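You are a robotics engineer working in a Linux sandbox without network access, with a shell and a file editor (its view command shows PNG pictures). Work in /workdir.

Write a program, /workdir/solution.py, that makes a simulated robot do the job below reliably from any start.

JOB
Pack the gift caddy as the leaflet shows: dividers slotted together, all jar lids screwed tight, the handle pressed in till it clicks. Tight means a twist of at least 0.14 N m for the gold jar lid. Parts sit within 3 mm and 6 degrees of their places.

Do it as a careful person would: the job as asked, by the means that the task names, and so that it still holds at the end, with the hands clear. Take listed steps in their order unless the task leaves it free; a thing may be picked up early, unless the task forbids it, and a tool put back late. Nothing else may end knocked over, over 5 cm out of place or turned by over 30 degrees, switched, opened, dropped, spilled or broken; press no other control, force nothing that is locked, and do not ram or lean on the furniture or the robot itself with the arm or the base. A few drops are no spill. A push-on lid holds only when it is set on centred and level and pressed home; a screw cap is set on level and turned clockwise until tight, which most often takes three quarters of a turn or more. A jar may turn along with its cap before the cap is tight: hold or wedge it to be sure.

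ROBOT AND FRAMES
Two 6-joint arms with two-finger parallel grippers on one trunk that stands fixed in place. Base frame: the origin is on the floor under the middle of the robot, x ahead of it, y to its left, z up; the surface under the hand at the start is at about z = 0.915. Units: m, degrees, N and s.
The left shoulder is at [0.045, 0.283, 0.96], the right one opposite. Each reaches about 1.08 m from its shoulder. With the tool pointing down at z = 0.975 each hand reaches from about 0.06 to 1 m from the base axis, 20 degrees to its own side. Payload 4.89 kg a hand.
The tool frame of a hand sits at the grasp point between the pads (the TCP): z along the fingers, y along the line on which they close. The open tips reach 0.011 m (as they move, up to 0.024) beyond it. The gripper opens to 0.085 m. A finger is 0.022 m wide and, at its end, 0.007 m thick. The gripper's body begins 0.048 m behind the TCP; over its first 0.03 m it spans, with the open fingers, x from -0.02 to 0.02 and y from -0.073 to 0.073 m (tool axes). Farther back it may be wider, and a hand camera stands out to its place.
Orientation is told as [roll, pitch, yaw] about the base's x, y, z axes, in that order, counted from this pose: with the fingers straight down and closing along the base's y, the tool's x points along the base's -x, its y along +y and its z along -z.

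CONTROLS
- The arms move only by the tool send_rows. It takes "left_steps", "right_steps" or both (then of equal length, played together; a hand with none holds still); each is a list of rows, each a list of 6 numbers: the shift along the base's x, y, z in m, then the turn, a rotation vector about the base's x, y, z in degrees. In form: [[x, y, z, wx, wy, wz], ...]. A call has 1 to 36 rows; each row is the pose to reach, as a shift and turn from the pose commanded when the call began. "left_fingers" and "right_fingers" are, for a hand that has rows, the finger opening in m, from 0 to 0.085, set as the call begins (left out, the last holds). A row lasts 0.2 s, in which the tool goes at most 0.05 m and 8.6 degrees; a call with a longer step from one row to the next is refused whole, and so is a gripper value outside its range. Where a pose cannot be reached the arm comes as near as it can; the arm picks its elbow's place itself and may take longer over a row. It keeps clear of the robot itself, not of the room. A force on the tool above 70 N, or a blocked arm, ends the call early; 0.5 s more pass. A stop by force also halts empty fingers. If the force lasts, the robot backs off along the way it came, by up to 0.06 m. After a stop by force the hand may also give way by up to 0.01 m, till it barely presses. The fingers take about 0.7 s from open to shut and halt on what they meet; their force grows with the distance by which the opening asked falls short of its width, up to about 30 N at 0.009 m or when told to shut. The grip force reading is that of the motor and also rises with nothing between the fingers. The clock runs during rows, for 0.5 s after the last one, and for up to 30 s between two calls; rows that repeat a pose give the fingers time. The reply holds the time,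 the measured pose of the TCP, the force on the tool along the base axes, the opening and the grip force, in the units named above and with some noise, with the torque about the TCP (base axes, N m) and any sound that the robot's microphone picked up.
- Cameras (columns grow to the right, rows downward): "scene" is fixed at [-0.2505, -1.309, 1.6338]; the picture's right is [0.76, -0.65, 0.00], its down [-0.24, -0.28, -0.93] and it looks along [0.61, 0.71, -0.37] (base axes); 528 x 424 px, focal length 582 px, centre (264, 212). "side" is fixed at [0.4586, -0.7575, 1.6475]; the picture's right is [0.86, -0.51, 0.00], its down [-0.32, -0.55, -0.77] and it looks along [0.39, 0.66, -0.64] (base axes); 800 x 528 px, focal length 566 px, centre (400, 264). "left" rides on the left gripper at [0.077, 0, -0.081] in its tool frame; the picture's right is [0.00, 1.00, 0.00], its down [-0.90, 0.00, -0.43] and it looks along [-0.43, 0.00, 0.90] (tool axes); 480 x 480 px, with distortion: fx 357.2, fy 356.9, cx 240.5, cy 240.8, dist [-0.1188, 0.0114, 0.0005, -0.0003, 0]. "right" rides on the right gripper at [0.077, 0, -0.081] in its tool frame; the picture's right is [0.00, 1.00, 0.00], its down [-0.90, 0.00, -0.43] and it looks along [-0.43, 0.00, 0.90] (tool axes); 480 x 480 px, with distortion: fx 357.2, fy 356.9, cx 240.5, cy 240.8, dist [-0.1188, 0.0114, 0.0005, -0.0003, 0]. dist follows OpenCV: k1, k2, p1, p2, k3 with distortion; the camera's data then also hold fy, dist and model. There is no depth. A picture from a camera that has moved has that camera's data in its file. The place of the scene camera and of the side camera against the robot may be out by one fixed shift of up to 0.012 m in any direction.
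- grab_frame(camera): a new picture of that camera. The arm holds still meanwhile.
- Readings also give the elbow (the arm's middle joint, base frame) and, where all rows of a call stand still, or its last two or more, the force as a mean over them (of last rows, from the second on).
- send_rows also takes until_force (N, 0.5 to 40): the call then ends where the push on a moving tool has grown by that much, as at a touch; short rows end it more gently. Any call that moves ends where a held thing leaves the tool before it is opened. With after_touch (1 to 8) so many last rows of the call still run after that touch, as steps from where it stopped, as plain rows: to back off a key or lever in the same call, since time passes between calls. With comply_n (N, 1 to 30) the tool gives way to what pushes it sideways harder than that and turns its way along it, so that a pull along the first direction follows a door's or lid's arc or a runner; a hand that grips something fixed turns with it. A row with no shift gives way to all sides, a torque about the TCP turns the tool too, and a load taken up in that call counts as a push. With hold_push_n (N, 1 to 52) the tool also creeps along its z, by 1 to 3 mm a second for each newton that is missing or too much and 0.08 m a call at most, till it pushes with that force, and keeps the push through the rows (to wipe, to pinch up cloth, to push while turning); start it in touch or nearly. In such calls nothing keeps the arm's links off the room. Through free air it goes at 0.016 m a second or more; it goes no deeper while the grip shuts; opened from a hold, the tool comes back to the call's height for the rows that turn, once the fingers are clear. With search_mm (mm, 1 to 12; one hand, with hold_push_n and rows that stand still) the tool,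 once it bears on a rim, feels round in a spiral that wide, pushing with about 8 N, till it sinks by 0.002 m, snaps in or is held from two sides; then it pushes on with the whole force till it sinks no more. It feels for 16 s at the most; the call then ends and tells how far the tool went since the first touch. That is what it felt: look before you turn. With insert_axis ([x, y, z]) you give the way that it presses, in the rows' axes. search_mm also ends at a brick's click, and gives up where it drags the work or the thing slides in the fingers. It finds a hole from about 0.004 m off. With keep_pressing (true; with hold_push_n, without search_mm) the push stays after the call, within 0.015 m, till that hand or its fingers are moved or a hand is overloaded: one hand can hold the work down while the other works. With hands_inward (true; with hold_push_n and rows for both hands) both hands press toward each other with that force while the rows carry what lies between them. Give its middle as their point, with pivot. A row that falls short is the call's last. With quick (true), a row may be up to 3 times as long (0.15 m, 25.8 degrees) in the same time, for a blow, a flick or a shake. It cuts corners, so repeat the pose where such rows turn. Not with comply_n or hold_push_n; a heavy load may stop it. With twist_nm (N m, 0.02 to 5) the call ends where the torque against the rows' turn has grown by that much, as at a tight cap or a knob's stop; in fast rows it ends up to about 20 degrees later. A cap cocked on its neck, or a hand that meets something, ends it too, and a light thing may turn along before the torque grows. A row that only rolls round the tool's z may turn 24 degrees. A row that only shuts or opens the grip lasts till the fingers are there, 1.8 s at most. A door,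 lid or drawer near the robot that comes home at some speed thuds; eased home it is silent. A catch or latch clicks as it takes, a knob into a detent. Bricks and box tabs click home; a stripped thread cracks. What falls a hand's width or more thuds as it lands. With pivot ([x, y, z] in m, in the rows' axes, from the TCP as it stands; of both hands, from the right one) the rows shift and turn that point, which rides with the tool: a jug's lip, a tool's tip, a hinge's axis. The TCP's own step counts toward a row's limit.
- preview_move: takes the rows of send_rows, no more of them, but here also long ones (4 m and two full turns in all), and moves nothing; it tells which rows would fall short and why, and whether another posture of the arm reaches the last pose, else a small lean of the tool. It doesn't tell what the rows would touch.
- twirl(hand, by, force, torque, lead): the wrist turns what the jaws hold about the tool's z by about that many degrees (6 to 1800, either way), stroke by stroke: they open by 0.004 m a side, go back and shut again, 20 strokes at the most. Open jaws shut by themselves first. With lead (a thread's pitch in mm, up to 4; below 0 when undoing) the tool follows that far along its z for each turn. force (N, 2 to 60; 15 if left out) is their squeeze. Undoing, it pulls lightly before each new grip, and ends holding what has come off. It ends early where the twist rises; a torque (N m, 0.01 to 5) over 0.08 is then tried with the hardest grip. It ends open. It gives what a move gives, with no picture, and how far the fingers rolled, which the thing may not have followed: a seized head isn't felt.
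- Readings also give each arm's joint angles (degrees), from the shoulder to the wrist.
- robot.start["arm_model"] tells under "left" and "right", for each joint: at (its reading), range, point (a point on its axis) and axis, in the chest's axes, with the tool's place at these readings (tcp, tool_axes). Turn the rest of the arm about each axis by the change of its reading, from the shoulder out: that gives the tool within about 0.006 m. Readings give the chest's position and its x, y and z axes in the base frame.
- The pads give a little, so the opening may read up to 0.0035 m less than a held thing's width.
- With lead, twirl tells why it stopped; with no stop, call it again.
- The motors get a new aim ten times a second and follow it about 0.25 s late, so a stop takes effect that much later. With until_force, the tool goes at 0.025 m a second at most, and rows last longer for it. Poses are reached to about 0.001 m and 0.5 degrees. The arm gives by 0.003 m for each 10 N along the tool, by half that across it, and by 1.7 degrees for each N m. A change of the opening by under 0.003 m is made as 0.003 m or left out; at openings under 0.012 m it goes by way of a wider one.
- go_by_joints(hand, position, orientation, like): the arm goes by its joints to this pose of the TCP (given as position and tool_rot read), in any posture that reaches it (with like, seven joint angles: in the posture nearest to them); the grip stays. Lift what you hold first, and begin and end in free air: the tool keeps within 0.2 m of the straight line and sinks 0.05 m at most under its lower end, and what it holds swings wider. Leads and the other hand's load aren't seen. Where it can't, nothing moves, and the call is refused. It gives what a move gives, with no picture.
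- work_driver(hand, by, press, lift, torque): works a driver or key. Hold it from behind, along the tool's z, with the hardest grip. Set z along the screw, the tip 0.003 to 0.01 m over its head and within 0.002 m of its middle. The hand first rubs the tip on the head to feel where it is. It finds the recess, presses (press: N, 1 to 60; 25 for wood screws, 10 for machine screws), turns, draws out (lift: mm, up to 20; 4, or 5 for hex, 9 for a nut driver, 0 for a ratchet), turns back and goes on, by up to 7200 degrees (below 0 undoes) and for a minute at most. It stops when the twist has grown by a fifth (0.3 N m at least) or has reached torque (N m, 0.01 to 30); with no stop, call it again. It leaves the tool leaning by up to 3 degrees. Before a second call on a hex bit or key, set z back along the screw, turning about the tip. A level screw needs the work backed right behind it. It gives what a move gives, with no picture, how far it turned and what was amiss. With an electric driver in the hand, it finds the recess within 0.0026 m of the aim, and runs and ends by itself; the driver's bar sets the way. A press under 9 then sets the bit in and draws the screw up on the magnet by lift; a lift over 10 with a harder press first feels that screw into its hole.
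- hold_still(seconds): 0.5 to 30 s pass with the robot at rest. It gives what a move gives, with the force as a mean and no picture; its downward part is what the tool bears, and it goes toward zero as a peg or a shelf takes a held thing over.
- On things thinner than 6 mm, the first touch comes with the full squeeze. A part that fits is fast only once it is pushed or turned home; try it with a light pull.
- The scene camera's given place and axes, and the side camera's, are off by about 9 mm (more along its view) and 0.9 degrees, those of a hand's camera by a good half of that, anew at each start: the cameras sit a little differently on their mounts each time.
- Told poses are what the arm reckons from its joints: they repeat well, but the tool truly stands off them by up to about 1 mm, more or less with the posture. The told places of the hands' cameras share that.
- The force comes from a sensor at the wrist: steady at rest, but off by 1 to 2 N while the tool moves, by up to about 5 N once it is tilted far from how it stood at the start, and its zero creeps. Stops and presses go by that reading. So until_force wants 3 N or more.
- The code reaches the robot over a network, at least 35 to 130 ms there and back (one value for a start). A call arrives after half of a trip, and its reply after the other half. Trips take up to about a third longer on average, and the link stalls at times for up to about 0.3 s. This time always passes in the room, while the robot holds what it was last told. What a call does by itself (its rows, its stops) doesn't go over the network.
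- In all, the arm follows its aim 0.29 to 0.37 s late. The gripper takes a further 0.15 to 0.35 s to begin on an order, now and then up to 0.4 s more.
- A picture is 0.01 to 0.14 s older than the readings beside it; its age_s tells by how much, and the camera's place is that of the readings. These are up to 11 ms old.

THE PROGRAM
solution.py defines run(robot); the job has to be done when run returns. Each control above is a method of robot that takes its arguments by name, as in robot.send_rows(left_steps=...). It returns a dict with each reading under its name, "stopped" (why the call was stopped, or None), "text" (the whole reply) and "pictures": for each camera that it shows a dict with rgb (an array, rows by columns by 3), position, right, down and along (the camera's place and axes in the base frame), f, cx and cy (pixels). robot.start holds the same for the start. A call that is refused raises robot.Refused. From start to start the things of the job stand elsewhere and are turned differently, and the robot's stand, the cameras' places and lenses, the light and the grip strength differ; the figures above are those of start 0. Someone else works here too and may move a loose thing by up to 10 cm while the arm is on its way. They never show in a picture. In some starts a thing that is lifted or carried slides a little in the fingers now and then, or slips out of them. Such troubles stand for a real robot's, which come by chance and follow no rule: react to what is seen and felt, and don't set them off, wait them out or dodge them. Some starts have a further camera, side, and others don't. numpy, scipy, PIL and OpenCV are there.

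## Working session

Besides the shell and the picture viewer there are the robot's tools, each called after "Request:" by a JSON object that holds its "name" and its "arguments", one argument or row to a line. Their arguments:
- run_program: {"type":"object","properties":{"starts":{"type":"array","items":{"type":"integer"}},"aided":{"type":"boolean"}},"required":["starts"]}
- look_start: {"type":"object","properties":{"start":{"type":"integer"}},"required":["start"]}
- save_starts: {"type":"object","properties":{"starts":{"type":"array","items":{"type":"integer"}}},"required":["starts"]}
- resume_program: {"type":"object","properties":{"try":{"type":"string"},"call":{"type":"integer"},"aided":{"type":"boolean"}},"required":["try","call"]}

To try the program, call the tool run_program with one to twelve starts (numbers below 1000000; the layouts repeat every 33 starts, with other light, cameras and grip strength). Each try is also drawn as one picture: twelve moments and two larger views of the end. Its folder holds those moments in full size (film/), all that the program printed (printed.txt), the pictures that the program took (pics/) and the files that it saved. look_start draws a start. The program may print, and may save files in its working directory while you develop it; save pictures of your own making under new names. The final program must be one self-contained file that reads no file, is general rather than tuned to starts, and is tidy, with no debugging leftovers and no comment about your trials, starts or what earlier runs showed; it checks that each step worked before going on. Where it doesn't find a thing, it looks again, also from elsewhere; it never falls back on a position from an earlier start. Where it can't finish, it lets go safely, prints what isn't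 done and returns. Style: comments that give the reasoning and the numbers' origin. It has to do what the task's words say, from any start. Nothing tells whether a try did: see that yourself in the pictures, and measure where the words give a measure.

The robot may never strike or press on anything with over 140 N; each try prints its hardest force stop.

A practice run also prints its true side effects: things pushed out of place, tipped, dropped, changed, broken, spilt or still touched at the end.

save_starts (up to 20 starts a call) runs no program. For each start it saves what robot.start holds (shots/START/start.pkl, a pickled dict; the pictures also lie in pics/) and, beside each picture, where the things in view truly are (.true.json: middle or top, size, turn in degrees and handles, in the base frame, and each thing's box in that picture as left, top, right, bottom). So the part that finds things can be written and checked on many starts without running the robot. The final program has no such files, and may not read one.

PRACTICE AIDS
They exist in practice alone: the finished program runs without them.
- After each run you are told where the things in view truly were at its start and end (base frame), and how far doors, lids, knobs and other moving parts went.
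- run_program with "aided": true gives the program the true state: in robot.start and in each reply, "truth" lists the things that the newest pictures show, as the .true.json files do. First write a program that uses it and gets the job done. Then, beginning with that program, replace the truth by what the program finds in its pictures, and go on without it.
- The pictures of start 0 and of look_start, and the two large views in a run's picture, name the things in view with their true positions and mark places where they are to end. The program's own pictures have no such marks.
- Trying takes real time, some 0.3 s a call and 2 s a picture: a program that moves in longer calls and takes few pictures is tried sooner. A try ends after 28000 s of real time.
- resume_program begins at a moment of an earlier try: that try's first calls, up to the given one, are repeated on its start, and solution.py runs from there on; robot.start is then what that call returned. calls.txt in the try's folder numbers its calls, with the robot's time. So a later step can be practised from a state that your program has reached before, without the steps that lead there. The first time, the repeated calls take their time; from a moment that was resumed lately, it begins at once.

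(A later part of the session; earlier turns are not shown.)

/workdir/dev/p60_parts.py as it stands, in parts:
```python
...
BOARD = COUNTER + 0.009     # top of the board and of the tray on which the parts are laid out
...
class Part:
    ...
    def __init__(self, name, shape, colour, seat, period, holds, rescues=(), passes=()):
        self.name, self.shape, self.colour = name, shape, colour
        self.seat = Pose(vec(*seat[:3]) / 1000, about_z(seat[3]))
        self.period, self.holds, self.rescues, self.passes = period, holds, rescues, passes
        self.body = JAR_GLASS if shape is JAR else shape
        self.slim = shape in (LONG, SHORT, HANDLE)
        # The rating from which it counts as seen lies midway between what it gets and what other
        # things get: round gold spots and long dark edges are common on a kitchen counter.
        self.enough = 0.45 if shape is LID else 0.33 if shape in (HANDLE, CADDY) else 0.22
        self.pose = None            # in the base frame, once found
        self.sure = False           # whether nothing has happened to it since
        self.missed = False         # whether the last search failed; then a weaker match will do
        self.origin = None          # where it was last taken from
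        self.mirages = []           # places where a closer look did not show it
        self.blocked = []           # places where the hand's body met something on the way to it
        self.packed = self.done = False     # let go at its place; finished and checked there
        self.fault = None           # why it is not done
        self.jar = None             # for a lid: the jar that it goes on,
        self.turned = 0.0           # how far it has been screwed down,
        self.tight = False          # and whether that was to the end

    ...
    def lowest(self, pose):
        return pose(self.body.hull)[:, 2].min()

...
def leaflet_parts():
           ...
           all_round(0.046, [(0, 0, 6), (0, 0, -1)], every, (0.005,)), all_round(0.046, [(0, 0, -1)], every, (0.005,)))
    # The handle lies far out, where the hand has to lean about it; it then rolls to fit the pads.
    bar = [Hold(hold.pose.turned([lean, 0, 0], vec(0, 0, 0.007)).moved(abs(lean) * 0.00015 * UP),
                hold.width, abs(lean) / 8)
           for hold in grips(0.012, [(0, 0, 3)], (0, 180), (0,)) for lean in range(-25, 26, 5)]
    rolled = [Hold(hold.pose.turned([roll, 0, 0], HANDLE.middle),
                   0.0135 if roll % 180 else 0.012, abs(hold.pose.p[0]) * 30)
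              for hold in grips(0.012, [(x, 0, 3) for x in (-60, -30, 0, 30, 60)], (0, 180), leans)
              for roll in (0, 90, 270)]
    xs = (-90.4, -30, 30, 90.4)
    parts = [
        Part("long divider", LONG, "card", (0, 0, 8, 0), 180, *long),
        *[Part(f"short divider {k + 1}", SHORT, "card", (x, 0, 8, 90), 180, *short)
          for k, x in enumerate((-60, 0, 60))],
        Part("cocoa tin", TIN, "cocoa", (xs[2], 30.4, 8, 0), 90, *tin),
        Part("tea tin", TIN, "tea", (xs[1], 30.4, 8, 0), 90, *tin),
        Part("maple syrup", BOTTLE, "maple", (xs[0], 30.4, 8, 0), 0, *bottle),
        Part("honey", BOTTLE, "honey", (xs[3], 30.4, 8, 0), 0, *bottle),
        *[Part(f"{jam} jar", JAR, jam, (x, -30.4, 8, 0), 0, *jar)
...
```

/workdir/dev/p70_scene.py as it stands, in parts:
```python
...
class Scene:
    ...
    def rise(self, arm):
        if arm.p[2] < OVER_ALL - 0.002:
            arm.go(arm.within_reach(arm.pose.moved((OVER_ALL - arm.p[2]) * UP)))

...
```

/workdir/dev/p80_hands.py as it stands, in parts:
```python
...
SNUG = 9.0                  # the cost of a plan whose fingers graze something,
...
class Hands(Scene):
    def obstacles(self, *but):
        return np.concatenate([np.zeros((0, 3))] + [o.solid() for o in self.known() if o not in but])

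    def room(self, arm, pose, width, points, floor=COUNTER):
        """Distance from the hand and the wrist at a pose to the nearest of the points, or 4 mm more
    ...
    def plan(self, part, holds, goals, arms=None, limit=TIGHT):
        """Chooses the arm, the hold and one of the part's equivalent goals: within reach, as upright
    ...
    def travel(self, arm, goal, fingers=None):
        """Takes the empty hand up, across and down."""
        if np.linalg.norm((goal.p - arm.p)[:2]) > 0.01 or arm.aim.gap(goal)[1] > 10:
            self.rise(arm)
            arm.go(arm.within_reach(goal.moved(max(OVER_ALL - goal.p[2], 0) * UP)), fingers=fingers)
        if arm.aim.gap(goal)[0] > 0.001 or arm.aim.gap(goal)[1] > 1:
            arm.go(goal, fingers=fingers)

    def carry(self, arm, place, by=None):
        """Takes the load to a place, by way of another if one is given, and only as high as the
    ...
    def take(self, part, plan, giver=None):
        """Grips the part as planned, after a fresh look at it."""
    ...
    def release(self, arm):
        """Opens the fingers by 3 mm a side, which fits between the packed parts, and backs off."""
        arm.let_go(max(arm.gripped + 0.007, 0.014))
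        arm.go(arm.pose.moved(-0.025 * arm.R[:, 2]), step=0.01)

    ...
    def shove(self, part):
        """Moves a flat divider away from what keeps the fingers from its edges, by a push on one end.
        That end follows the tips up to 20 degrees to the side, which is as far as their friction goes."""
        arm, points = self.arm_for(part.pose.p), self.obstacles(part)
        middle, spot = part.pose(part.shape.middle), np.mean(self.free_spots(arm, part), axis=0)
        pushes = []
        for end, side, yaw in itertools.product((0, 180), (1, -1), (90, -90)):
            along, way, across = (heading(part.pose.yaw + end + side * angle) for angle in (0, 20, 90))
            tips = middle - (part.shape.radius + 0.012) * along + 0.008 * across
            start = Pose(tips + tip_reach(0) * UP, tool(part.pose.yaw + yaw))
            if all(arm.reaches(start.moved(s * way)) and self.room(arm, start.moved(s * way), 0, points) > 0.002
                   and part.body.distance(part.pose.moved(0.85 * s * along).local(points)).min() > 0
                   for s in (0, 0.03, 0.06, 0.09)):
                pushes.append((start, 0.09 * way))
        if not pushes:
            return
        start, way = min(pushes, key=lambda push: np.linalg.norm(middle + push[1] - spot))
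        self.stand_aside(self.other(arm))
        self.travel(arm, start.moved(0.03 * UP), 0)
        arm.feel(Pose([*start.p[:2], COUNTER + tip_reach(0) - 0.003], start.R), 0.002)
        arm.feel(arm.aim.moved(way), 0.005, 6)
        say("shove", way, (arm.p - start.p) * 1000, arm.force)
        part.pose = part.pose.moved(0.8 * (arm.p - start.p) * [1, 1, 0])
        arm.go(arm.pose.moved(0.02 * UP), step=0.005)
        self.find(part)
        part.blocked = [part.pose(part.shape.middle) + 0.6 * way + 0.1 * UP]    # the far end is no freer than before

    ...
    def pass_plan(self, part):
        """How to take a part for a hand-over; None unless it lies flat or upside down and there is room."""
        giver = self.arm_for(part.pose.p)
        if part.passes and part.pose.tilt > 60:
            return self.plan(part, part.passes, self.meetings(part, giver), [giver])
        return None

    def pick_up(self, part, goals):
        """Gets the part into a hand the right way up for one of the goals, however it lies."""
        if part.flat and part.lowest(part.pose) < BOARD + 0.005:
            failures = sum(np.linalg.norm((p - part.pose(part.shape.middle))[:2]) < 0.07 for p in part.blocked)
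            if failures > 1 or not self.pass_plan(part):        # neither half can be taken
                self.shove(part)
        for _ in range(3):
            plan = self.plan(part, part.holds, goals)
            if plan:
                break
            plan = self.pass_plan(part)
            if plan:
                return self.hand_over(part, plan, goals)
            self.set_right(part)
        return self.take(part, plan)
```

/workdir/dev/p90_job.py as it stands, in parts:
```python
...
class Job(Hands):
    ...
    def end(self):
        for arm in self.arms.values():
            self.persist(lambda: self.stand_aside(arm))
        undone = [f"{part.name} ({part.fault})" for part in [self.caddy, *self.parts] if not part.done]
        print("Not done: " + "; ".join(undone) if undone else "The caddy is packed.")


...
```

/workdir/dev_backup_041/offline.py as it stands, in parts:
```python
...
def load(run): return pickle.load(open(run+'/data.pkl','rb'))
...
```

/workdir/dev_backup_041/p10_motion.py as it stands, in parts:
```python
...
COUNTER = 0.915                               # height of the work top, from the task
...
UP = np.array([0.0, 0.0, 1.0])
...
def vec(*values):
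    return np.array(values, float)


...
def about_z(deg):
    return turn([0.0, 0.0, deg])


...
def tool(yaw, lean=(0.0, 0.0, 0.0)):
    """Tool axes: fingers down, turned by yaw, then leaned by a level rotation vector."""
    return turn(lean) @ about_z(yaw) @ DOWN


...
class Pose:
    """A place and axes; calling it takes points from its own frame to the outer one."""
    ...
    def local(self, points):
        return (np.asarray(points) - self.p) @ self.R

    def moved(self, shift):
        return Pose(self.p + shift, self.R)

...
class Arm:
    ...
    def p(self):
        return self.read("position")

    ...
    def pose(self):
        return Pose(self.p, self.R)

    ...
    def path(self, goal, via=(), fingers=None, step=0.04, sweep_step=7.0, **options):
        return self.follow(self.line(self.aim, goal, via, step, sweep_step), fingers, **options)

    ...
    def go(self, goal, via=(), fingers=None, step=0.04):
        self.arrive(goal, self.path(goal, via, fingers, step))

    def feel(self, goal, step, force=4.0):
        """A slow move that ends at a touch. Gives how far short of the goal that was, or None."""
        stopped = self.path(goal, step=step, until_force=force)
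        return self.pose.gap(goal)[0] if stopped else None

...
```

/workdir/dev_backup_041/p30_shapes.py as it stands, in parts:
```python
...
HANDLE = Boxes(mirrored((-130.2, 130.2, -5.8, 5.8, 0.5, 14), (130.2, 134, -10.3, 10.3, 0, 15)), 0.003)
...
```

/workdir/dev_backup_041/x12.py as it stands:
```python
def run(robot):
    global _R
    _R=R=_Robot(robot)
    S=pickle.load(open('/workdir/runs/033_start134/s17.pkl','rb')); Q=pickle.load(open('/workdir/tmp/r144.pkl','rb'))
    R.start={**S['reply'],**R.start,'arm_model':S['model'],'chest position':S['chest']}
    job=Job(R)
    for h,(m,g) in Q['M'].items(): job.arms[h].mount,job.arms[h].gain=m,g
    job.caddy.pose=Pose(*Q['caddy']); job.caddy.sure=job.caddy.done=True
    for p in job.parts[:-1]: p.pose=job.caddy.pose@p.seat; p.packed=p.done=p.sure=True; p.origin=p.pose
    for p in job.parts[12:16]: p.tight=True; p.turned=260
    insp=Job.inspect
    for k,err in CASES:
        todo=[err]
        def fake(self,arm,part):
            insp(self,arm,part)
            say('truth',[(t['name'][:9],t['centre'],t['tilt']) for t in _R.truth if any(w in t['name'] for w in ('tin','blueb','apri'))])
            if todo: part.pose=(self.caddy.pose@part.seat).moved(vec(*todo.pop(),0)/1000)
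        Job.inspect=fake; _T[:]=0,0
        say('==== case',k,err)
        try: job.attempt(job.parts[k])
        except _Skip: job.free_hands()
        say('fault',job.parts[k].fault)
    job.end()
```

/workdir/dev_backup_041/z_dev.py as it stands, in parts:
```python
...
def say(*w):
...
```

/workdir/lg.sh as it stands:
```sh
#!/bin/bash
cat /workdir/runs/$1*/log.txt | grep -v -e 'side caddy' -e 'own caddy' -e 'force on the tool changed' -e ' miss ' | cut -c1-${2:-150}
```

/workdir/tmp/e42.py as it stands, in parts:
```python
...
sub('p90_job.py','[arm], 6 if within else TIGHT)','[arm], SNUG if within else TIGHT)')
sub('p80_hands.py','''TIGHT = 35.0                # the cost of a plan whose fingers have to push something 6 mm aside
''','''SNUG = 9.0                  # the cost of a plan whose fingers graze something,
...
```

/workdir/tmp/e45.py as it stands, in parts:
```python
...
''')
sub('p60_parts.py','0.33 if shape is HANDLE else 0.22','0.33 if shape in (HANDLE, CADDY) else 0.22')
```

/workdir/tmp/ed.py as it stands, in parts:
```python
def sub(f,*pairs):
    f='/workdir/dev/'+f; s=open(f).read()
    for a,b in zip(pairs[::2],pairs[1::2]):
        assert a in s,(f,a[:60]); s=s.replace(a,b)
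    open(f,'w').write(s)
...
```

```bash
cd /workdir; ls runs | grep 047; for s in 1011 1014; do echo == $s; ./lg.sh "047*$s" 170 | tail -42; done
```

```text
047_start1010
047_start1011
047_start1012
047_start1013
047_start1014
047_start1015
== 1011
#1179 rivals [(0.12, 0, -5), (0.12, 0, -1)]
#1179  handle r=0.12 [0.5109 0.0029 0.915 ] 89.8 t0.0 
#1204 rivals [(0.32, 1, 119), (0.31, 90, 128), (0.1, 3, -31), (0.33, 90, 137)]
#1204 rivals [(0.33, 90, 129), (0.32, 90, 129), (0.33, 90, 131)]
#1204  handle r=0.33 [0.6544 0.0324 0.9343] 90.4 t90.0 
#1204 TROUBLE Trouble('the handle is not to be found') t 2956.3000
#1210 rivals [(0.6, 0, 518), (0.6, 0, 517)]
#1210  caddy r=0.60 [0.5871 0.0306 0.9151] 89.9 t0.0 err [ 0.1  0.6 -0.6] -0.1 tilt 0
#1217 rivals [(0.09, 0, -31), (0.1, 90, -15), (0.05, 2, -99), (0.09, 0, -29), (0.11, 90, -12), (0.08, 90, -39), (0.11, 90, -7), (0.1, 90, -16), (0.07, 0, -51), (0.15, 0, 
#1217 rivals [(0.18, 0, 31), (0.15, 1, 24)]
#1217  handle r=0.18 [0.5115 0.0252 0.9329] 89.8 t0.2 
#1242 rivals [(0.43, 0, 230), (0.36, 90, 182), (0.07, 1, -79), (0.37, 90, 187)]
#1242 rivals [(0.43, 0, 230), (0.43, 0, 229)]
#1242  handle r=0.43 [0.6662 0.0299 0.915 ] 90.4 t0.0 
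#1242 TROUBLE Trouble('there is no room to take the handle') t 3041.4000
#1249 rivals [(0.61, 0, 600), (0.61, 0, 599)]
#1249  caddy r=0.61 [0.5871 0.0295 0.9151] 89.8 t0.0 err [ 0.1 -0.5 -0.6] -0.2 tilt 0
#1256 rivals [(0.7, 0, 119), (0.61, 90, 106), (0.05, 1, -90), (0.71, 14, 114), (0.58, 104, 104), (0.57, 104, -99), (0.62, 104, 101), (0.58, 90, 102), (0.66, 20, 138), (0.
#1256 rivals [(0.68, 19, 139), (0.68, 18, 134)]
#1256  handle r=0.68 [0.6619 0.0301 0.9179] 90.4 t18.6 
#1256 TROUBLE Trouble('there is no room to take the handle') t 3083.0000
#1262 rivals [(0.56, 0, 547), (0.56, 0, 547)]
#1262  caddy r=0.56 [0.5871 0.0307 0.9151] 89.9 t0.0 err [ 0.1  0.7 -0.6] -0.1 tilt 0
#1269 rivals [(0.26, 0, 61), (0.24, 90, 52), (0.05, 1, -99), (0.47, 0, 126), (0.5, 90, 99), (0.25, 90, 57), (0.47, 0, 127), (0.63, 21, 178), (0.64, 21, 178), (0.48, 90, 9
#1269 rivals [(0.62, 20, 175), (0.62, 20, 174)]
#1269  handle r=0.62 [0.6618 0.0296 0.9141] 90.2 t20.3 
#1269 plan handle 34.9600 right [90. -0. 15.  0.] [90. -0. -5.  0.] 0
#1273 hover handle r=0.41 [0.6633 0.033  0.9158] 91.2 t20.5 
#1275 TROUBLE Trouble('the way to the handle is blocked') t 3155.2000
#1283 rivals [(0.62, 0, 612), (0.62, 0, 612)]
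#1283  caddy r=0.62 [0.587  0.0297 0.9151] 89.8 t0.0 err [ 0.  -0.3 -0.6] -0.2 tilt 0
#1289 rivals [(0.24, 0, 55), (0.48, 90, 98), (0.05, 1, -99), (0.61, 21, 170), (0.54, 125, -99), (0.51, 90, 106), (0.49, 90, 101), (0.45, 90, 98), (0.56, 126, -99), (0.44,
#1289 rivals [(0.61, 20, 171), (0.61, 20, 170)]
#1289  handle r=0.61 [0.6619 0.0297 0.914 ] -89.8 t20.5 
#1289 TROUBLE Trouble('there is no room to take the handle') t 3184.4000
#1296 rivals [(0.55, 0, 539), (0.55, 0, 538)]
#1296  caddy r=0.55 [0.5871 0.0307 0.9151] 89.9 t0.0 err [ 0.1  0.7 -0.6] -0.1 tilt 0
#1302 rivals [(0.71, 0, 111), (0.61, 90, 102), (0.04, 1, -99), (0.65, 25, 159), (0.63, 124, 153), (0.48, 75, 86), (0.63, 12, 92), (0.59, 90, 102), (0.72, 14, 109), (0.62,
#1302 rivals [(0.67, 24, 150), (0.68, 24, 149)]
#1302  handle r=0.67 [0.6609 0.0301 0.9191] -89.8 t24.4 
SKIP ('TROUBLE', "Trouble('there is no room to take the handle')", 't', 3227.0)
#1302 ==== step 29 t 3227.0000 cpu 450
== 1014
#1308 packed lid 2 r=0.91 [0.6137 0.0003 0.9797] -169.7 t0.0 err [ 0.7 -0.7 -0. ] 122.3 tilt 0
#1308 seat error [-0.7253 -0.5181  0.    ] 0.0000
#1308 ==== step 27 t 3154.6000 cpu 269
#1310 packed lid 3 r=0.94 [0.6139 0.0602 0.9795] 69.9 t0.0 err [ 0.9  0.2 -0.2] 115.9 tilt 0
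#1310 seat error [-0.2731 -0.6842  0.    ] 0.0000
#1310 ==== step 28 t 3156.2000 cpu 269
#1310 plan handle 6.4500 right [-80.   3. -15.   0.] [90.  0. 15. -0.] 0
#1314 poor handle r=0.01 [ 0.995  -0.2626  0.924 ] 103.9 t0.1 
#1317 hover handle r=0.02 [ 0.9956 -0.2632  0.924 ] 103.9 t0.1 
#1317 TROUBLE Trouble('the handle is not where it was') t 3169.7000
#1325 rivals [(0.61, 0, 618), (0.61, 0, 618)]
#1325  caddy r=0.61 [0.5835 0.0307 0.915 ] 90.2 t0.0 err [-0.5 -0.3 -0.7] 0.2 tilt 0
#1332 rivals [(0.66, 0, 385), (0.33, 90, 184), (0.55, 77, -99), (0.66, 0, 385), (0.51, 7, 297), (0.39, 116, 95)]
#1332  handle r=0.66 [ 1.0157 -0.2648  0.915 ] -91.9 t0.0 
#1332 plan handle 9.5200 right [ 88.  -1. -20.   0.] [ 90.   0. -20.   0.] 0
#1335 hover handle r=0.56 [ 1.0139 -0.2683  0.9153] -91.1 t0.0 
#1338 TROUBLE Trouble('the way to the handle is blocked') t 3223.0000
#1346 rivals [(0.64, 0, 633), (0.64, 0, 633)]
#1346  caddy r=0.64 [0.5834 0.0307 0.9151] 90.2 t0.0 err [-0.6 -0.3 -0.6] 0.2 tilt 0
#1353 rivals [(0.58, 0, 351), (0.29, 0, 160), (0.2, 0, 76), (0.3, 65, 59), (0.32, 56, -99), (0.27, 114, -99), (0.4, 65, 101)]
#1353  handle r=0.58 [ 1.0157 -0.2647  0.915 ] 88.0 t0.0 
#1353 plan handle 21.5000 right [ 88.  -1. -20.   0.] [ 90.   0. -20.   0.] 0
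#1356 hover handle r=0.43 [ 1.0138 -0.2682  0.9153] 89.0 t0.0 
#1359 TROUBLE Trouble('the way to the handle is blocked') t 3277.9000
#1367 rivals [(0.62, 0, 625), (0.62, 0, 624)]
#1367  caddy r=0.62 [0.5834 0.0306 0.915 ] 90.2 t0.0 err [-0.6 -0.4 -0.7] 0.2 tilt 0
#1374 rivals [(0.57, 0, 350), (0.25, 115, 35), (0.27, 29, 45), (0.34, 118, -99)]
#1374  handle r=0.57 [ 1.0158 -0.2646  0.915 ] 87.9 t0.0 
#1374 plan handle 33.4800 right [ 88.  -1. -20.   0.] [ 90.   0. -20.   0.] 0
#1377 hover handle r=0.43 [ 1.014  -0.2646  0.915 ] 88.9 t0.0 
#1380 TROUBLE Trouble('the way to the handle is blocked') t 3333.3000
#1388 rivals [(0.63, 0, 635), (0.63, 0, 636)]
#1388  caddy r=0.63 [0.5835 0.0307 0.915 ] 90.2 t0.0 err [-0.5 -0.3 -0.7] 0.2 tilt 0
#1395 rivals [(0.58, 0, 354), (0.39, 116, 147), (0.3, 57, 59), (0.34, 119, -99), (0.29, 65, 53), (0.28, 115, 49)]
#1395  handle r=0.58 [ 1.0159 -0.2648  0.915 ] 88.0 t0.0 
#1395 TROUBLE Trouble('there is no room to take the handle') t 3366.7000
#1402 rivals [(0.63, 0, 639), (0.63, 0, 639)]
#1402  caddy r=0.63 [0.5835 0.0307 0.915 ] 90.2 t0.0 err [-0.5 -0.3 -0.7] 0.2 tilt 0
#1409 rivals [(0.57, 0, 346), (0.57, 0, 347), (0.57, 0, 346), (0.24, 28, 77), (0.35, 90, 205), (0.31, 108, -99), (0.3, 71, -99)]
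#1409  handle r=0.57 [ 1.0158 -0.2649  0.915 ] 87.9 t0.0 
SKIP ('TROUBLE', "Trouble('there is no room to take the handle')", 't', 3407.2)
#1409 ==== step 29 t 3407.2000 cpu 331
```

```bash
cd /workdir; cp -r dev dev_backup_047; cat > tmp/e1.py <<'EOF'
import sys; sys.path.insert(0,'/workdir/tmp')
from ed import *
sub('p60_parts.py',
'''              for roll in (0, 90, 270)]
''','''              for roll in (0, 90, 270)]
    rolled += [hold._replace(pose=hold.pose.moved([x, 0, 0])) for hold in bar for x in (-0.09, 0.09)]
''',
"        self.blocked = []           # places where the hand's body met something on the way to it",
"        self.blocked = []           # places of the wrist from which it could not be reached or gripped")
sub('p80_hands.py',
'''        """Moves a flat divider away from what keeps the fingers from its edges, by a push on one end.
''','''        """Moves a long part away from what keeps the fingers from its sides, by a push on one end.
''',
'''        pushes = []
''','''        ahead = points if part.flat else self.obstacles(part, self.caddy)       # the handle slides along its wall
        pushes = []
''',
"part.pose.moved(0.85 * s * along).local(points)).min() > 0","part.pose.moved(0.85 * s * along).local(ahead)).min() > 0",
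'''        if part.flat and part.lowest(part.pose) < BOARD + 0.005:
            failures = sum(np.linalg.norm((p - part.pose(part.shape.middle))[:2]) < 0.07 for p in part.blocked)
            if failures > 1 or not self.pass_plan(part):        # neither half can be taken
                self.shove(part)
''','''        if self.hemmed_in(part):
            self.shove(part)
''',
'''    def pick_up(self, part, goals):''','''    def hemmed_in(self, part):
        """Whether a fallen divider or handle lies where two grips on it have failed, or none has room."""
        failures = sum(np.linalg.norm((p - part.pose(part.shape.middle))[:2]) < 0.07 for p in part.blocked)
        if part.flat and part.lowest(part.pose) < BOARD + 0.005:
            return failures > 1 or not self.pass_plan(part)
        if part.shape is HANDLE and part.lowest(part.pose) < COUNTER + 0.005:
            return failures > 1 or not self.plan(part, part.rescues, [part.pose], limit=2 * SNUG)
        return False

    def pick_up(self, part, goals):''')
EOF
python tmp/e1.py
cat > dev/x18.py <<'EOF'
MAXT=12; MAXP=6
Job.sequence=lambda s:[s.caddy,s.parts[-1]]
_attempt=Job.attempt
def _attempt2(self,part):
    if part.name=='handle':
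        c=self.caddy.pose; mode=int(abs(part.pose.p[0])*1e6)%3; say('mode',mode)
        spot=[vec(0.6635,0.03,COUNTER),vec(0.510,0.04,COUNTER),vec(0.666,0.01,COUNTER)][mode]
        goals=[Pose(spot+[0.03*np.sign(spot[0]-0.585),0,0],about_z(y)) for y in (90,-90)]
        arm,_,goal=self.take(part,self.plan(part,part.holds,goals))
        self.carry(arm,goal.moved(0.04*UP)); arm.feel(goal.moved(-0.006*UP)@arm.held.inverse,0.002); self.release(arm); self.rise(arm)
        s=np.sign(spot[0]-0.585); st=Pose([spot[0]+s*0.06,spot[1],COUNTER+0.026],tool(90))
        self.travel(arm,st.moved(0.03*UP),0); arm.go(st); arm.feel(Pose([spot[0]+s*0.012,spot[1],st.p[2]],st.R),0.004,3); arm.go(arm.aim.moved([s*0.01,0,0])); self.rise(arm)
        part.pose=Pose(spot,about_z(90)); part.sure=False
    _attempt(self,part)
Job.attempt=_attempt2
Job.end=lambda s: print([p.name+':'+str(p.fault)[:50] for p in s.parts[-1:] if not p.done])
EOF
./build.sh 99 "" dev/x18.py
```

```text
(no output)
```

Request:
{"name": "run_program", "arguments": {
  "starts": [1020,1021,1022,1023],
  "aided": true
}}

```text
start 1020: the program ran to its end; ended at 168 s after 72 calls; force stops 0; side effects: caddy handle is still touched; picture: runs/048_start1020/film.png
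truly, at the start (base frame, m): pine gift caddy middle [0.726, 0.079, 0.983], turned 22.0 degrees; long card divider middle [0.903, 0.476, 0.945], turned -98.0 degrees; short card divider middle [0.853, 0.554, 0.945], turned -98.0 degrees; short card divider middle [0.798, 0.562, 0.945], turned -98.0 degrees; short card divider middle [0.744, 0.569, 0.945], turned -98.0 degrees; strawberry jam jar middle [0.839, -0.357, 0.957], turned -87.0 degrees; apricot jam jar middle [0.832, -0.217, 0.957], turned -87.0 degrees; blueberry jam jar middle [0.843, -0.427, 0.957], turned -87.0 degrees; mint jelly jar middle [0.836, -0.287, 0.957], turned -87.0 degrees; maple syrup bottle middle [0.91, -0.248, 0.97], turned -87.0 degrees; blue tea tin middle [0.761, 0.42, 0.962], turned -98.0 degrees; teal cocoa tin middle [0.837, 0.41, 0.962], turned -98.0 degrees; honey bottle middle [0.917, -0.388, 0.97], turned -87.0 degrees; gold jar lid middle [0.761, -0.221, 0.93], turned -87.0 degrees; gold jar lid middle [0.764, -0.291, 0.93], turned -87.0 degrees; gold jar lid middle [0.767, -0.361, 0.93], turned -87.0 degrees
truly, at the end (base frame, m): pine gift caddy middle [0.585, 0.031, 0.983], turned 90.0 degrees; long card divider middle [0.903, 0.476, 0.945], turned -98.0 degrees; short card divider middle [0.853, 0.554, 0.945], turned -98.0 degrees; short card divider middle [0.798, 0.562, 0.945], turned -98.0 degrees; short card divider middle [0.744, 0.569, 0.945], turned -98.0 degrees; strawberry jam jar middle [0.839, -0.357, 0.957], turned -87.0 degrees; apricot jam jar middle [0.832, -0.217, 0.957], turned -87.0 degrees; blueberry jam jar middle [0.843, -0.427, 0.957], turned -87.0 degrees; mint jelly jar middle [0.836, -0.287, 0.957], turned -87.0 degrees; maple syrup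 bottle middle [0.91, -0.248, 0.97], turned -87.0 degrees; blue tea tin middle [0.761, 0.42, 0.962], turned -98.0 degrees; teal cocoa tin middle [0.837, 0.41, 0.962], turned -98.0 degrees; honey bottle middle [0.917, -0.388, 0.97], turned -87.0 degrees; gold jar lid middle [0.761, -0.221, 0.93], turned -87.0 degrees; gold jar lid middle [0.764, -0.291, 0.93], turned -87.0 degrees; gold jar lid middle [0.767, -0.361, 0.93], turned -87.0 degrees
le "solution.py", line 264, in arrive
    raise Trouble(f"the {self.name} arm did not get to {np.round(goal.p, 2)}: {stopped}")
<run_path>.Trouble: the right arm did not get to [0.7  0.01 0.98]: None

start 1021: the program ran to its end; ended at 474 s after 198 calls; force stops 0; side effects: none; picture: runs/048_start1021/film.png
truly, at the start (base frame, m): pine gift caddy middle [0.731, -0.025, 0.983], turned -10.0 degrees; long card divider middle [0.88, 0.367, 0.945], turned -85.0 degrees; short card divider middle [0.814, 0.432, 0.945], turned -85.0 degrees; short card divider middle [0.759, 0.427, 0.945], turned -85.0 degrees; short card divider middle [0.704, 0.422, 0.945], turned -85.0 degrees; strawberry jam jar middle [0.853, -0.429, 0.957], turned -86.0 degrees; apricot jam jar middle [0.842, -0.29, 0.957], turned -86.0 degrees; blueberry jam jar middle [0.905, -0.588, 0.938], turned 4.0 degrees; mint jelly jar middle [0.848, -0.36, 0.957], turned -86.0 degrees; maple syrup bottle middle [0.921, -0.319, 0.97], turned -86.0 degrees; blue tea tin middle [0.755, 0.281, 0.962], turned -85.0 degrees; teal cocoa tin middle [0.831, 0.288, 0.962], turned -85.0 degrees; honey bottle middle [0.931, -0.459, 0.97], turned -86.0 degrees; gold jar lid middle [0.77, -0.295, 0.93], turned -86.0 degrees; gold jar lid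 middle [0.776, -0.365, 0.93], turned -86.0 degrees; gold jar lid middle [0.781, -0.435, 0.93], turned -86.0 degrees
truly, at the end (base frame, m): pine gift caddy middle [0.582, 0.03, 0.983], turned 90.0 degrees; long card divider middle [0.88, 0.367, 0.945], turned -85.0 degrees; short card divider middle [0.814, 0.432, 0.945], turned -85.0 degrees; short card divider middle [0.759, 0.427, 0.945], turned -85.0 degrees; short card divider middle [0.704, 0.422, 0.945], turned -85.0 degrees; strawberry jam jar middle [0.853, -0.429, 0.957], turned -86.0 degrees; apricot jam jar middle [0.842, -0.29, 0.957], turned -86.0 degrees; blueberry jam jar middle [0.905, -0.588, 0.938], turned 4.0 degrees; mint jelly jar middle [0.848, -0.36, 0.957], turned -86.0 degrees; maple syrup bottle middle [0.921, -0.319, 0.97], turned -86.0 degrees; blue tea tin middle [0.755, 0.281, 0.962], turned -85.0 degrees; teal cocoa tin middle [0.831, 0.288, 0.962], turned -85.0 degrees; honey bottle middle [0.931, -0.459, 0.97], turned -86.0 degrees; gold jar lid middle [0.77, -0.295, 0.93], turned -86.0 degrees; gold jar lid middle [0.776, -0.365, 0.93], turned -86.0 degrees; gold jar lid middle [0.781, -0.435, 0.93], turned -86.0 degrees
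['handle:None']

start 1022: the program ran to its end; ended at 504 s after 206 calls; force stops 0; side effects: none; picture: runs/048_start1022/film.png
truly, at the start (base frame, m): pine gift caddy middle [0.745, 0.093, 0.983], turned -6.0 degrees; long card divider middle [0.881, 0.457, 0.945], turned -81.0 degrees; short card divider middle [0.811, 0.517, 0.945], turned -81.0 degrees; short card divider middle [0.757, 0.509, 0.945], turned -81.0 degrees; short card divider middle [0.703, 0.501, 0.945], turned -81.0 degrees; strawberry jam jar middle [0.827, -0.401, 0.957], turned -87.0 degrees; apricot jam jar middle [0.819, -0.262, 0.957], turned -87.0 degrees; blueberry jam jar middle [0.835, -0.487, 0.957], turned -135.0 degrees; mint jelly jar middle [0.823, -0.332, 0.957], turned -87.0 degrees; maple syrup bottle middle [0.897, -0.292, 0.97], turned -87.0 degrees; blue tea tin middle [0.762, 0.363, 0.962], turned -81.0 degrees; teal cocoa tin middle [0.837, 0.375, 0.962], turned -81.0 degrees; honey bottle middle [0.905, -0.432, 0.97], turned -87.0 degrees; gold jar lid middle [0.747, -0.266, 0.93], turned -87.0 degrees; gold jar lid middle [0.751, -0.336, 0.93], turned -87.0 degrees; gold jar lid middle [0.756, -0.406, 0.93], turned -87.0 degrees
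truly, at the end (base frame, m): pine gift caddy middle [0.638, 0.022, 0.983], turned 90.0 degrees; long card divider middle [0.881, 0.457, 0.945], turned -81.0 degrees; short card divider middle [0.811, 0.517, 0.945], turned -81.0 degrees; short card divider middle [0.757, 0.509, 0.945], turned -81.0 degrees; short card divider middle [0.703, 0.501, 0.945], turned -81.0 degrees; strawberry jam jar middle [0.827, -0.401, 0.957], turned -87.0 degrees; apricot jam jar middle [0.819, -0.262, 0.957], turned -87.0 degrees; blueberry jam jar middle [0.835, -0.487, 0.957], turned -135.0 degrees; mint jelly jar middle [0.823, -0.332, 0.957], turned -87.0 degrees; maple syrup bottle middle [0.897, -0.292, 0.97], turned -87.0 degrees; blue tea tin middle [0.762, 0.363, 0.962], turned -81.0 degrees; teal cocoa tin middle [0.837, 0.375, 0.962], turned -81.0 degrees; honey bottle middle [0.905, -0.432, 0.97], turned -87.0 degrees; gold jar lid middle [0.747, -0.266, 0.93], turned -87.0 degrees; gold jar lid middle [0.751, -0.336, 0.93], turned -87.0 degrees; gold jar lid middle [0.756, -0.406, 0.93], turned -87.0 degrees
[]

start 1023: the program ran to its end; ended at 661 s after 238 calls; force stops 0; side effects: none; picture: runs/048_start1023/film.png
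truly, at the start (base frame, m): pine gift caddy middle [0.733, 0.084, 0.983], turned -172.0 degrees; long card divider middle [0.884, 0.473, 0.945], turned -81.0 degrees; short card divider middle [0.814, 0.533, 0.945], turned -81.0 degrees; short card divider middle [0.76, 0.524, 0.945], turned -81.0 degrees; short card divider middle [0.705, 0.515, 0.945], turned -81.0 degrees; strawberry jam jar middle [0.853, -0.345, 0.957], turned -85.0 degrees; apricot jam jar middle [0.841, -0.206, 0.957], turned -85.0 degrees; blueberry jam jar middle [0.85, -0.443, 0.957], turned 177.0 degrees; mint jelly jar middle [0.847, -0.276, 0.957], turned -85.0 degrees; maple syrup bottle middle [0.92, -0.234, 0.97], turned -85.0 degrees; blue tea tin middle [0.766, 0.378, 0.962], turned -81.0 degrees; teal cocoa tin middle [0.841, 0.39, 0.962], turned -81.0 degrees; honey bottle middle [0.917, -0.4, 0.97], turned 97.0 degrees; gold jar lid middle [0.769, -0.212, 0.93], turned -85.0 degrees; gold jar lid middle [0.775, -0.282, 0.93], turned -85.0 degrees; gold jar lid middle [0.781, -0.352, 0.93], turned -85.0 degrees
truly, at the end (base frame, m): pine gift caddy middle [0.591, 0.033, 0.983], turned 90.0 degrees; long card divider middle [0.884, 0.473, 0.945], turned -81.0 degrees; short card divider middle [0.814, 0.533, 0.945], turned -81.0 degrees; short card divider middle [0.76, 0.524, 0.945], turned -81.0 degrees; short card divider middle [0.705, 0.515, 0.945], turned -81.0 degrees; strawberry jam jar middle [0.853, -0.345, 0.957], turned -85.0 degrees; apricot jam jar middle [0.841, -0.206, 0.957], turned -85.0 degrees; blueberry jam jar middle [0.85, -0.443, 0.957], turned 177.0 degrees; mint jelly jar middle [0.847, -0.276, 0.957], turned -85.0 degrees; maple syrup bottle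 middle [0.92, -0.234, 0.97], turned -85.0 degrees; blue tea tin middle [0.766, 0.378, 0.962], turned -81.0 degrees; teal cocoa tin middle [0.841, 0.39, 0.962], turned -81.0 degrees; honey bottle middle [0.917, -0.4, 0.97], turned 97.0 degrees; gold jar lid middle [0.769, -0.212, 0.93], turned -85.0 degrees; gold jar lid middle [0.775, -0.282, 0.93], turned -85.0 degrees; gold jar lid middle [0.781, -0.352, 0.93], turned -85.0 degrees
[]
```

```bash
cd /workdir; for s in 1020 1021 1022 1023; do echo == $s; ./lg.sh "048*$s" 150 | sed -n '/mode/,$p' | grep -v rivals | head -60; done
```

```text
== 1020
#62 mode 2
#62 plan handle 4.1400 right [-87.   0. -10.   0.] [90. -0. 10.  0.] 0
#65 hover handle r=0.53 [ 0.9796 -0.3152  0.9241] 92.7 t0.0 
#69 grip handle 0.0119 t 155.8000
#72  (most recent call last):
  File "solution.py", line 2128, in run
    try: step()
         ~~~~^^
  File "solution.py", line 2123, in <lambda>
    for i,step in enumerate([lambda: job.persist(job.begin),*[lambda p=p: job.attempt(p) for p in job.sequence()],job.end]):
                                                                          ~~~~~~~~~~~^^^
  File "solution.py", line 2141, in _attempt2
    self.carry(arm,goal.moved(0.04*UP)); arm.feel(goal.moved(-0.006*UP)@arm.held.inverse,0.002); self.release(arm); self.rise(arm)
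    ~~~~~~~~~~^^^^^^^^^^^^^^^^^^^^^^^^^
  File "solution.py", line 1545, in carry
    arm.arrive(goal, arm.follow(poses))
    ~~~~~~~~~~^^^^^^^^^^^^^^^^^^^^^^^^^
  File "solution.py", line 264, in arrive
    raise Trouble(f"the {self.name} arm did not get to {np.round(goal.p, 2)}: {stopped}")
<run_path>.Trouble: the right arm did not get to [0.7  0.01 0.98]: None

== 1021
#62 mode 2
#62 plan handle 6.5300 right [-86.   1. -15.   0.] [90. -0. 15.  0.] 0
#66 hover handle r=0.46 [ 0.993  -0.3809  0.9241] 94.4 t0.1 
#70 grip handle 0.0120 t 155.5000
#89  handle r=0.69 [0.6619 0.013  0.915 ] -89.6 t0.0 
#89 plan handle 15.7800 right [90. -0. -0.  0.] [90. -0.  0.  0.] 0
#92 hover handle r=0.62 [0.6616 0.012  0.915 ] -89.7 t0.0 
#94 TROUBLE Trouble('the way to the handle is blocked') t 222.8000
#101  caddy r=0.72 [0.5831 0.0308 0.915 ] 89.9 t0.0 err [ 1.1  0.8 -0.7] -0.1 tilt 0
#107  handle r=0.65 [0.6578 0.0128 0.9169] 90.3 t18.7 
#107 plan handle 34.7500 right [90. -0. -6.  0.] [ 90.  -0. -25.   0.] 0
#110 hover handle r=0.66 [0.6568 0.0128 0.9175] 90.3 t23.1 
#112 TROUBLE Trouble('the way to the handle is blocked') t 266.0000
#120  caddy r=0.61 [0.5834 0.0298 0.9151] 89.9 t0.0 err [ 1.4 -0.2 -0.6] -0.1 tilt 0
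#127  handle r=0.63 [0.6618 0.0132 0.915 ] 90.4 t0.0 
#127 plan handle 19.9700 right [ 90.   0. -15.   0.] [ -0. -15.  -0.   0.] 0
#130 hover handle r=0.48 [0.6517 0.0122 0.9147] 90.4 t0.0 
#133 TROUBLE Trouble('the way to the handle is blocked') t 317.9000
#140  caddy r=0.65 [0.5833 0.0309 0.915 ] 89.9 t0.0 err [ 1.3  0.9 -0.7] -0.1 tilt 0
#146  handle r=0.63 [0.6617 0.0131 0.915 ] 90.4 t0.0 
#146 plan handle 31.1900 right [90. -0. -0.  0.] [-0.  0. -0.  0.] 0
#149 hover handle r=0.62 [0.6616 0.0129 0.915 ] 90.3 t0.0 
#151 TROUBLE Trouble('the way to the handle is blocked') t 360.3000
#159  caddy r=0.61 [0.5837 0.0297 0.9151] 89.8 t0.0 err [ 1.7 -0.3 -0.6] -0.2 tilt 0
#166  handle r=0.63 [0.6619 0.013  0.915 ] 90.4 t0.0 
#166 plan handle 31.3800 right [ 90.   0. -10.   0.] [ -0. -10.  -0.   0.] 0
#169 hover handle r=0.52 [0.6618 0.0121 0.9154] 90.4 t0.0 
#171 TROUBLE Trouble('the way to the handle is blocked') t 409.1000
#178  caddy r=0.70 [0.5831 0.0309 0.9151] 89.9 t0.0 err [ 1.1  0.9 -0.6] -0.1 tilt 0
#184  handle r=0.63 [0.6619 0.013  0.915 ] -89.6 t0.0 
#184 TROUBLE Trouble('there is no room to take the handle') t 432.7000
#191  caddy r=0.61 [0.5836 0.0296 0.9151] 89.8 t0.0 err [ 1.6 -0.4 -0.6] -0.2 tilt 0
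#198  handle r=0.64 [0.6576 0.013  0.9172] 90.3 t20.2 
SKIP ('TROUBLE', "Trouble('there is no room to take the handle')", 't', 473.7)
#198 ==== step 3 t 473.7000 cpu 131
== 1022
#63 mode 1
#63 plan handle 6.1600 right [ 93.   1. -10.   0.] [ 90.  -0. -10.   0.] 0
#66 hover handle r=0.58 [ 0.9686 -0.356   0.9239] 93.2 t0.1 
#70 grip handle 0.0119 t 157.0000
#89  handle r=0.50 [0.5006 0.0429 0.9294] 89.6 t108.0 
#93 shove [-0.0314 -0.0843  0.    ] [-31.3859 -83.5941 -11.4848] [ 0.2  0.1 -0.1]
#102  handle r=0.70 [0.5116 0.0085 0.915 ] -89.1 t0.0 
#102 plan handle 13.5900 right [91. -0.  5.  0.] [90. -0.  5.  0.] 0
#105 hover handle r=0.69 [0.5109 0.0095 0.915 ] -88.9 t0.0 
#109 grip handle 0.0119 t 281.8000
#114  caddy r=0.61 [0.6395 0.0203 0.915 ] 90.3 t0.0 err [ 1.5 -0.7 -0.7] -0.7 tilt 0
#114 TROUBLE Trouble('the handle does not sit right in the hand') t 295.8000
#127  caddy r=0.68 [0.6391 0.0218 0.9152] 90.4 t0.0 err [ 1.1  0.8 -0.5] -0.6 tilt 0
#133  handle r=0.32 [0.5006 0.0044 0.9253] -89.8 t90.0 
#159  handle r=0.32 [ 0.5143 -0.0003  0.9343] -88.9 t90.0 
#159 TROUBLE Trouble('the handle is not to be found') t 388.6000
#165  caddy r=0.72 [0.639  0.0219 0.9151] 90.4 t0.0 err [ 1.   0.9 -0.6] -0.6 tilt 0
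#171  handle r=0.67 [0.5079 0.0043 0.915 ] -89.2 t0.0 
#171 plan handle 0.7200 left [-89.   0.   0.  -0.] [-89.   0.   0.  -0.] 0
#171 plan handle 5.2200 right [91.  0.  0. -0.] [90.  0. -0.  0.] 0
#174 hover handle r=0.66 [0.5075 0.0054 0.915 ] -89.1 t0.0 
#178 grip handle 0.0119 t 445.1000
#183 held handle r=0.69 [-0.3 -2.   0.1]
#183 held handle r=0.69 [0.6392 0.022  1.0645] -89.7 t0.1 
#187 down [-0.2022  0.2104  9.834 ] [0.7 0.1 0.2]
#191 down [ 0.5978 -1.4896  9.934 ] [-0.2 -0.2  0.5]
#195 down [-0.5022  1.5104  4.234 ] [0.  0.6 0.7]
#196 first [-0.1022  1.7104  1.234 ] [0.7 0.  9.5] [-0.28  0.19  0.  ]
#201 top [0.6003 0.3691 2.5222] [ 0.6 -0.2  0.2]
#202   SOUND heard: snap
#202 pressed 20 [0.6003 0.7691 1.3222] [ 0.  -0.2 19.3] True
#206 packed handle r=0.84 [0.6385 0.0221 1.0344] -89.7 t0.0 
#206 seat error [-0.1333 -0.5537  0.    ] 0.0182
#206 ==== step 3 t 503.6000 cpu 108
== 1023
#63 mode 1
#63 plan handle 6.7000 right [ 95.   1. -15.   0.] [ 90.  -0. -15.   0.] 0
#67 hover handle r=0.69 [ 0.9931 -0.2976  0.924 ] 95.1 t0.0 
#71 grip handle 0.0120 t 160.4000
#90  handle r=0.48 [0.5034 0.0391 0.9288] -90.8 t109.4 
#90 plan handle 16.8200 left [-91.   0.  19.  -0.] [-40.  34. -29.   0.] 45
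#93 hover handle r=0.61 [0.5068 0.0431 0.9291] -90.1 t104.2 
#95 TROUBLE Trouble('the way to the handle is blocked') t 239.7000
#102  caddy r=0.77 [0.5919 0.0311 0.9151] 90.0 t0.0 err [ 0.9 -1.9 -0.6] 0.0 tilt 0
#108  handle r=0.52 [0.5131 0.0373 0.915 ] 89.1 t0.0 
#112 shove [-0.0295  0.085   0.    ] [-29.3507  85.4161  -6.9818] [0.6 0.1 0.2]
#120  handle r=0.55 [0.5135 0.082  0.915 ] 87.4 t0.0 
#120 plan handle 23.6400 left [-93.   1.  15.  -0.] [-90.  -0.  15.   0.] 0
#123 hover handle r=0.44 [0.5132 0.0832 0.9149] 87.3 t0.1 
#125 TROUBLE Trouble('the way to the handle is blocked') t 332.8000
#132  caddy r=0.73 [0.5919 0.031  0.9151] 90.1 t0.0 err [ 0.9 -2.  -0.6] 0.1 tilt 0
#138  handle r=0.50 [0.5035 0.0839 0.9292] 87.4 t111.2 
#142 shove [-0.0268  0.0859  0.    ] [-26.3106  85.7105 -11.1128] [ 0.4  0.3 -0.3]
#150  handle r=0.56 [0.5153 0.1196 0.915 ] 85.8 t0.0 
#150 plan handle 22.1400 left [-94.   0.   5.  -0.] [-90.  -0.   5.   0.] 0
#153 hover handle r=0.58 [0.515  0.12   0.9151] 85.8 t0.0 
#155 TROUBLE Trouble('the way to the handle is blocked') t 424.0000
#162  caddy r=0.76 [0.5912 0.0314 0.9151] 90.3 t0.0 err [ 0.2 -1.6 -0.6] 0.3 tilt 0
#168  handle r=0.49 [0.5177 0.1216 0.9251] 86.0 t69.1 
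#173 shove [-0.0248  0.0865  0.    ] [-24.572   86.4296 -12.1676] [ 0.4  0.4 -0.2]
#181  handle r=0.59 [0.5173 0.1565 0.915 ] -95.7 t0.0 
#181 plan handle 29.8300 left [-96.  -0.  -5.   0.] [-90.   0.  -5.   0.] 0
#184 hover handle r=0.55 [0.517  0.1565 0.9151] -95.6 t0.0 
#186 TROUBLE Trouble('the way to the handle is blocked') t 523.7000
#193  caddy r=0.75 [0.5911 0.0312 0.9151] 90.3 t0.0 err [ 0.1 -1.8 -0.6] 0.3 tilt 0
#199  handle r=0.57 [0.5168 0.1567 0.9133] -95.8 t6.6 
#203 shove [-0.0221  0.0872  0.    ] [-22.6288  86.6584  -5.1569] [0.  0.3 0.3]
#211  handle r=0.65 [0.5214 0.2047 0.915 ] 82.6 t0.0 
#211 plan handle 4.7600 left [-97.   0.   0.  -0.] [-90.  -0.  -0.   0.] 0
#214 hover handle r=0.66 [0.5207 0.2052 0.915 ] 82.5 t0.0 
#218 grip handle 0.0120 t 614.5000
#223 held handle r=0.66 [ 1.7 -0.5  0. ]
#223 held handle r=0.66 [0.591  0.0334 1.0636] 90.4 t0.2 
#227 down [-0.3273 -0.2579  1.9509] [0.5 0.4 1.2]
#228 first [-0.2273 -0.2579  1.7509] [0.1 0.7 8.6] [-0.01  0.12  0.  ]
#233 top [0.7776 0.0481 3.5975] [0.4 0.6 1.1]
#234   SOUND heard: snap
#234 pressed 20 [0.5776 0.2481 2.2975] [-0.8  1.5 19.2] True
#238 packed handle r=0.79 [0.5906 0.0315 1.0329] 90.2 t0.1 
#238 seat error [-0.3293  0.3067  0.    ] 0.0918
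#238 ==== step 3 t 661.2000 cpu 173
```

```bash
cd /workdir; grep -A14 -e '^#7[12] ' runs/048_start1020/replies.txt | grep -v -i left | cut -c1-260; python - <<'EOF'
import pickle,glob
for f in sorted(glob.glob('/workdir/runs/048_start1022/v*.pkl')):
    d=pickle.load(open(f,'rb')); c=[t['centre'] for t in d['truth'] if 'caddy' in t['name']]
    n=int(f[-8:-4])
    if 55<n<120: print(n,d['arm'],c)
EOF
grep -A14 -E '^#(7[1-9]|8[0-3]) ' runs/048_start1022/replies.txt | grep -e '^#' -e right_position -e right_wrist -e stop | cut -c1-150
```

```text
#71 send_rows {'right_steps': 23}
t: 167.2
right_position: [0.742, -0.0437, 0.9835]
right_tool_rot: [-1.6, -1.5, 46.4]
right_wrist_force: [0.5, -0.2, -0.4]
right_ft_torque: [0.05, 0.08, 0.01]
right_width: 0.0119
--
#72 send_rows {'right_steps': 10}
t: 168.3
right_position: [0.7418, -0.0432, 0.9833]
right_tool_rot: [-1.5, -1.5, 46.9]
right_wrist_force: [0.4, -0.2, -0.8]
right_ft_torque: [0.03, 0.05, 0.0]
right_width: 0.0119
63 left [[0.585, 0.028, 0.983]]
66 right [[0.585, 0.028, 0.983]]
85 left [[0.591, 0.027, 0.983]]
87 left [[0.591, 0.027, 0.983]]
89 left [[0.591, 0.027, 0.983]]
98 right [[0.642, 0.021, 0.983]]
100 right [[0.642, 0.021, 0.983]]
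102 right [[0.642, 0.021, 0.983]]
105 right [[0.642, 0.021, 0.983]]
112 right [[0.638, 0.021, 0.983]]
114 left [[0.638, 0.021, 0.983]]
#71 send_rows {'right_steps': 36}
right_position: [0.6933, -0.1354, 1.0118]
right_wrist_force: [-0.2, 0.7, -1.5]
#72 send_rows {'right_steps': 29}
right_position: [0.4797, 0.0401, 0.9846]
right_wrist_force: [0.0, 1.2, -0.7]
#73 send_rows {'right_steps': 30, 'until_force': 4.0}
right_position: [0.48, 0.0403, 0.9427]
right_wrist_force: [0.4, 0.8, -0.1]
#74 send_rows {'right_steps': 2, 'right_fingers': 0.0189}
right_position: [0.4801, 0.0403, 0.9427]
right_wrist_force: [0.2, 0.4, -0.4]
#75 send_rows {'right_steps': 5}
right_position: [0.48, 0.0403, 0.9681]
right_wrist_force: [-0.8, 1.0, -0.7]
#76 send_rows {'right_steps': 5}
right_position: [0.48, 0.0402, 1.0898]
right_wrist_force: [-0.8, 0.5, 0.2]
#77 send_rows {'right_steps': 2, 'right_fingers': 0.0}
right_position: [0.4501, 0.0395, 1.0902]
right_wrist_force: [0.1, 1.0, -0.7]
#78 send_rows {'right_steps': 5, 'right_fingers': 0.0}
right_position: [0.4502, 0.0396, 0.9708]
right_wrist_force: [0.1, 0.3, -0.1]
#79 send_rows {'right_steps': 2}
right_position: [0.4499, 0.0394, 0.941]
right_wrist_force: [0.3, 0.2, -0.2]
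#80 send_rows {'right_steps': 17, 'until_force': 3}
right_position: [0.4893, 0.0405, 0.9411]
right_wrist_force: [-0.3, 0.3, -0.5]
#81 send_rows {'right_steps': 2}
right_position: [0.4799, 0.0397, 0.9407]
right_wrist_force: [0.5, 0.8, -0.3]
#82 send_rows {'right_steps': 6}
right_position: [0.48, 0.04, 1.0899]
right_wrist_force: [-0.3, 0.5, -0.3]
#83 send_rows {'right_steps': 18, 'right_fingers': 0.085}
right_position: [0.4603, -0.42, 1.2004]
right_wrist_force: [0.1, 0.3, -0.9]
```

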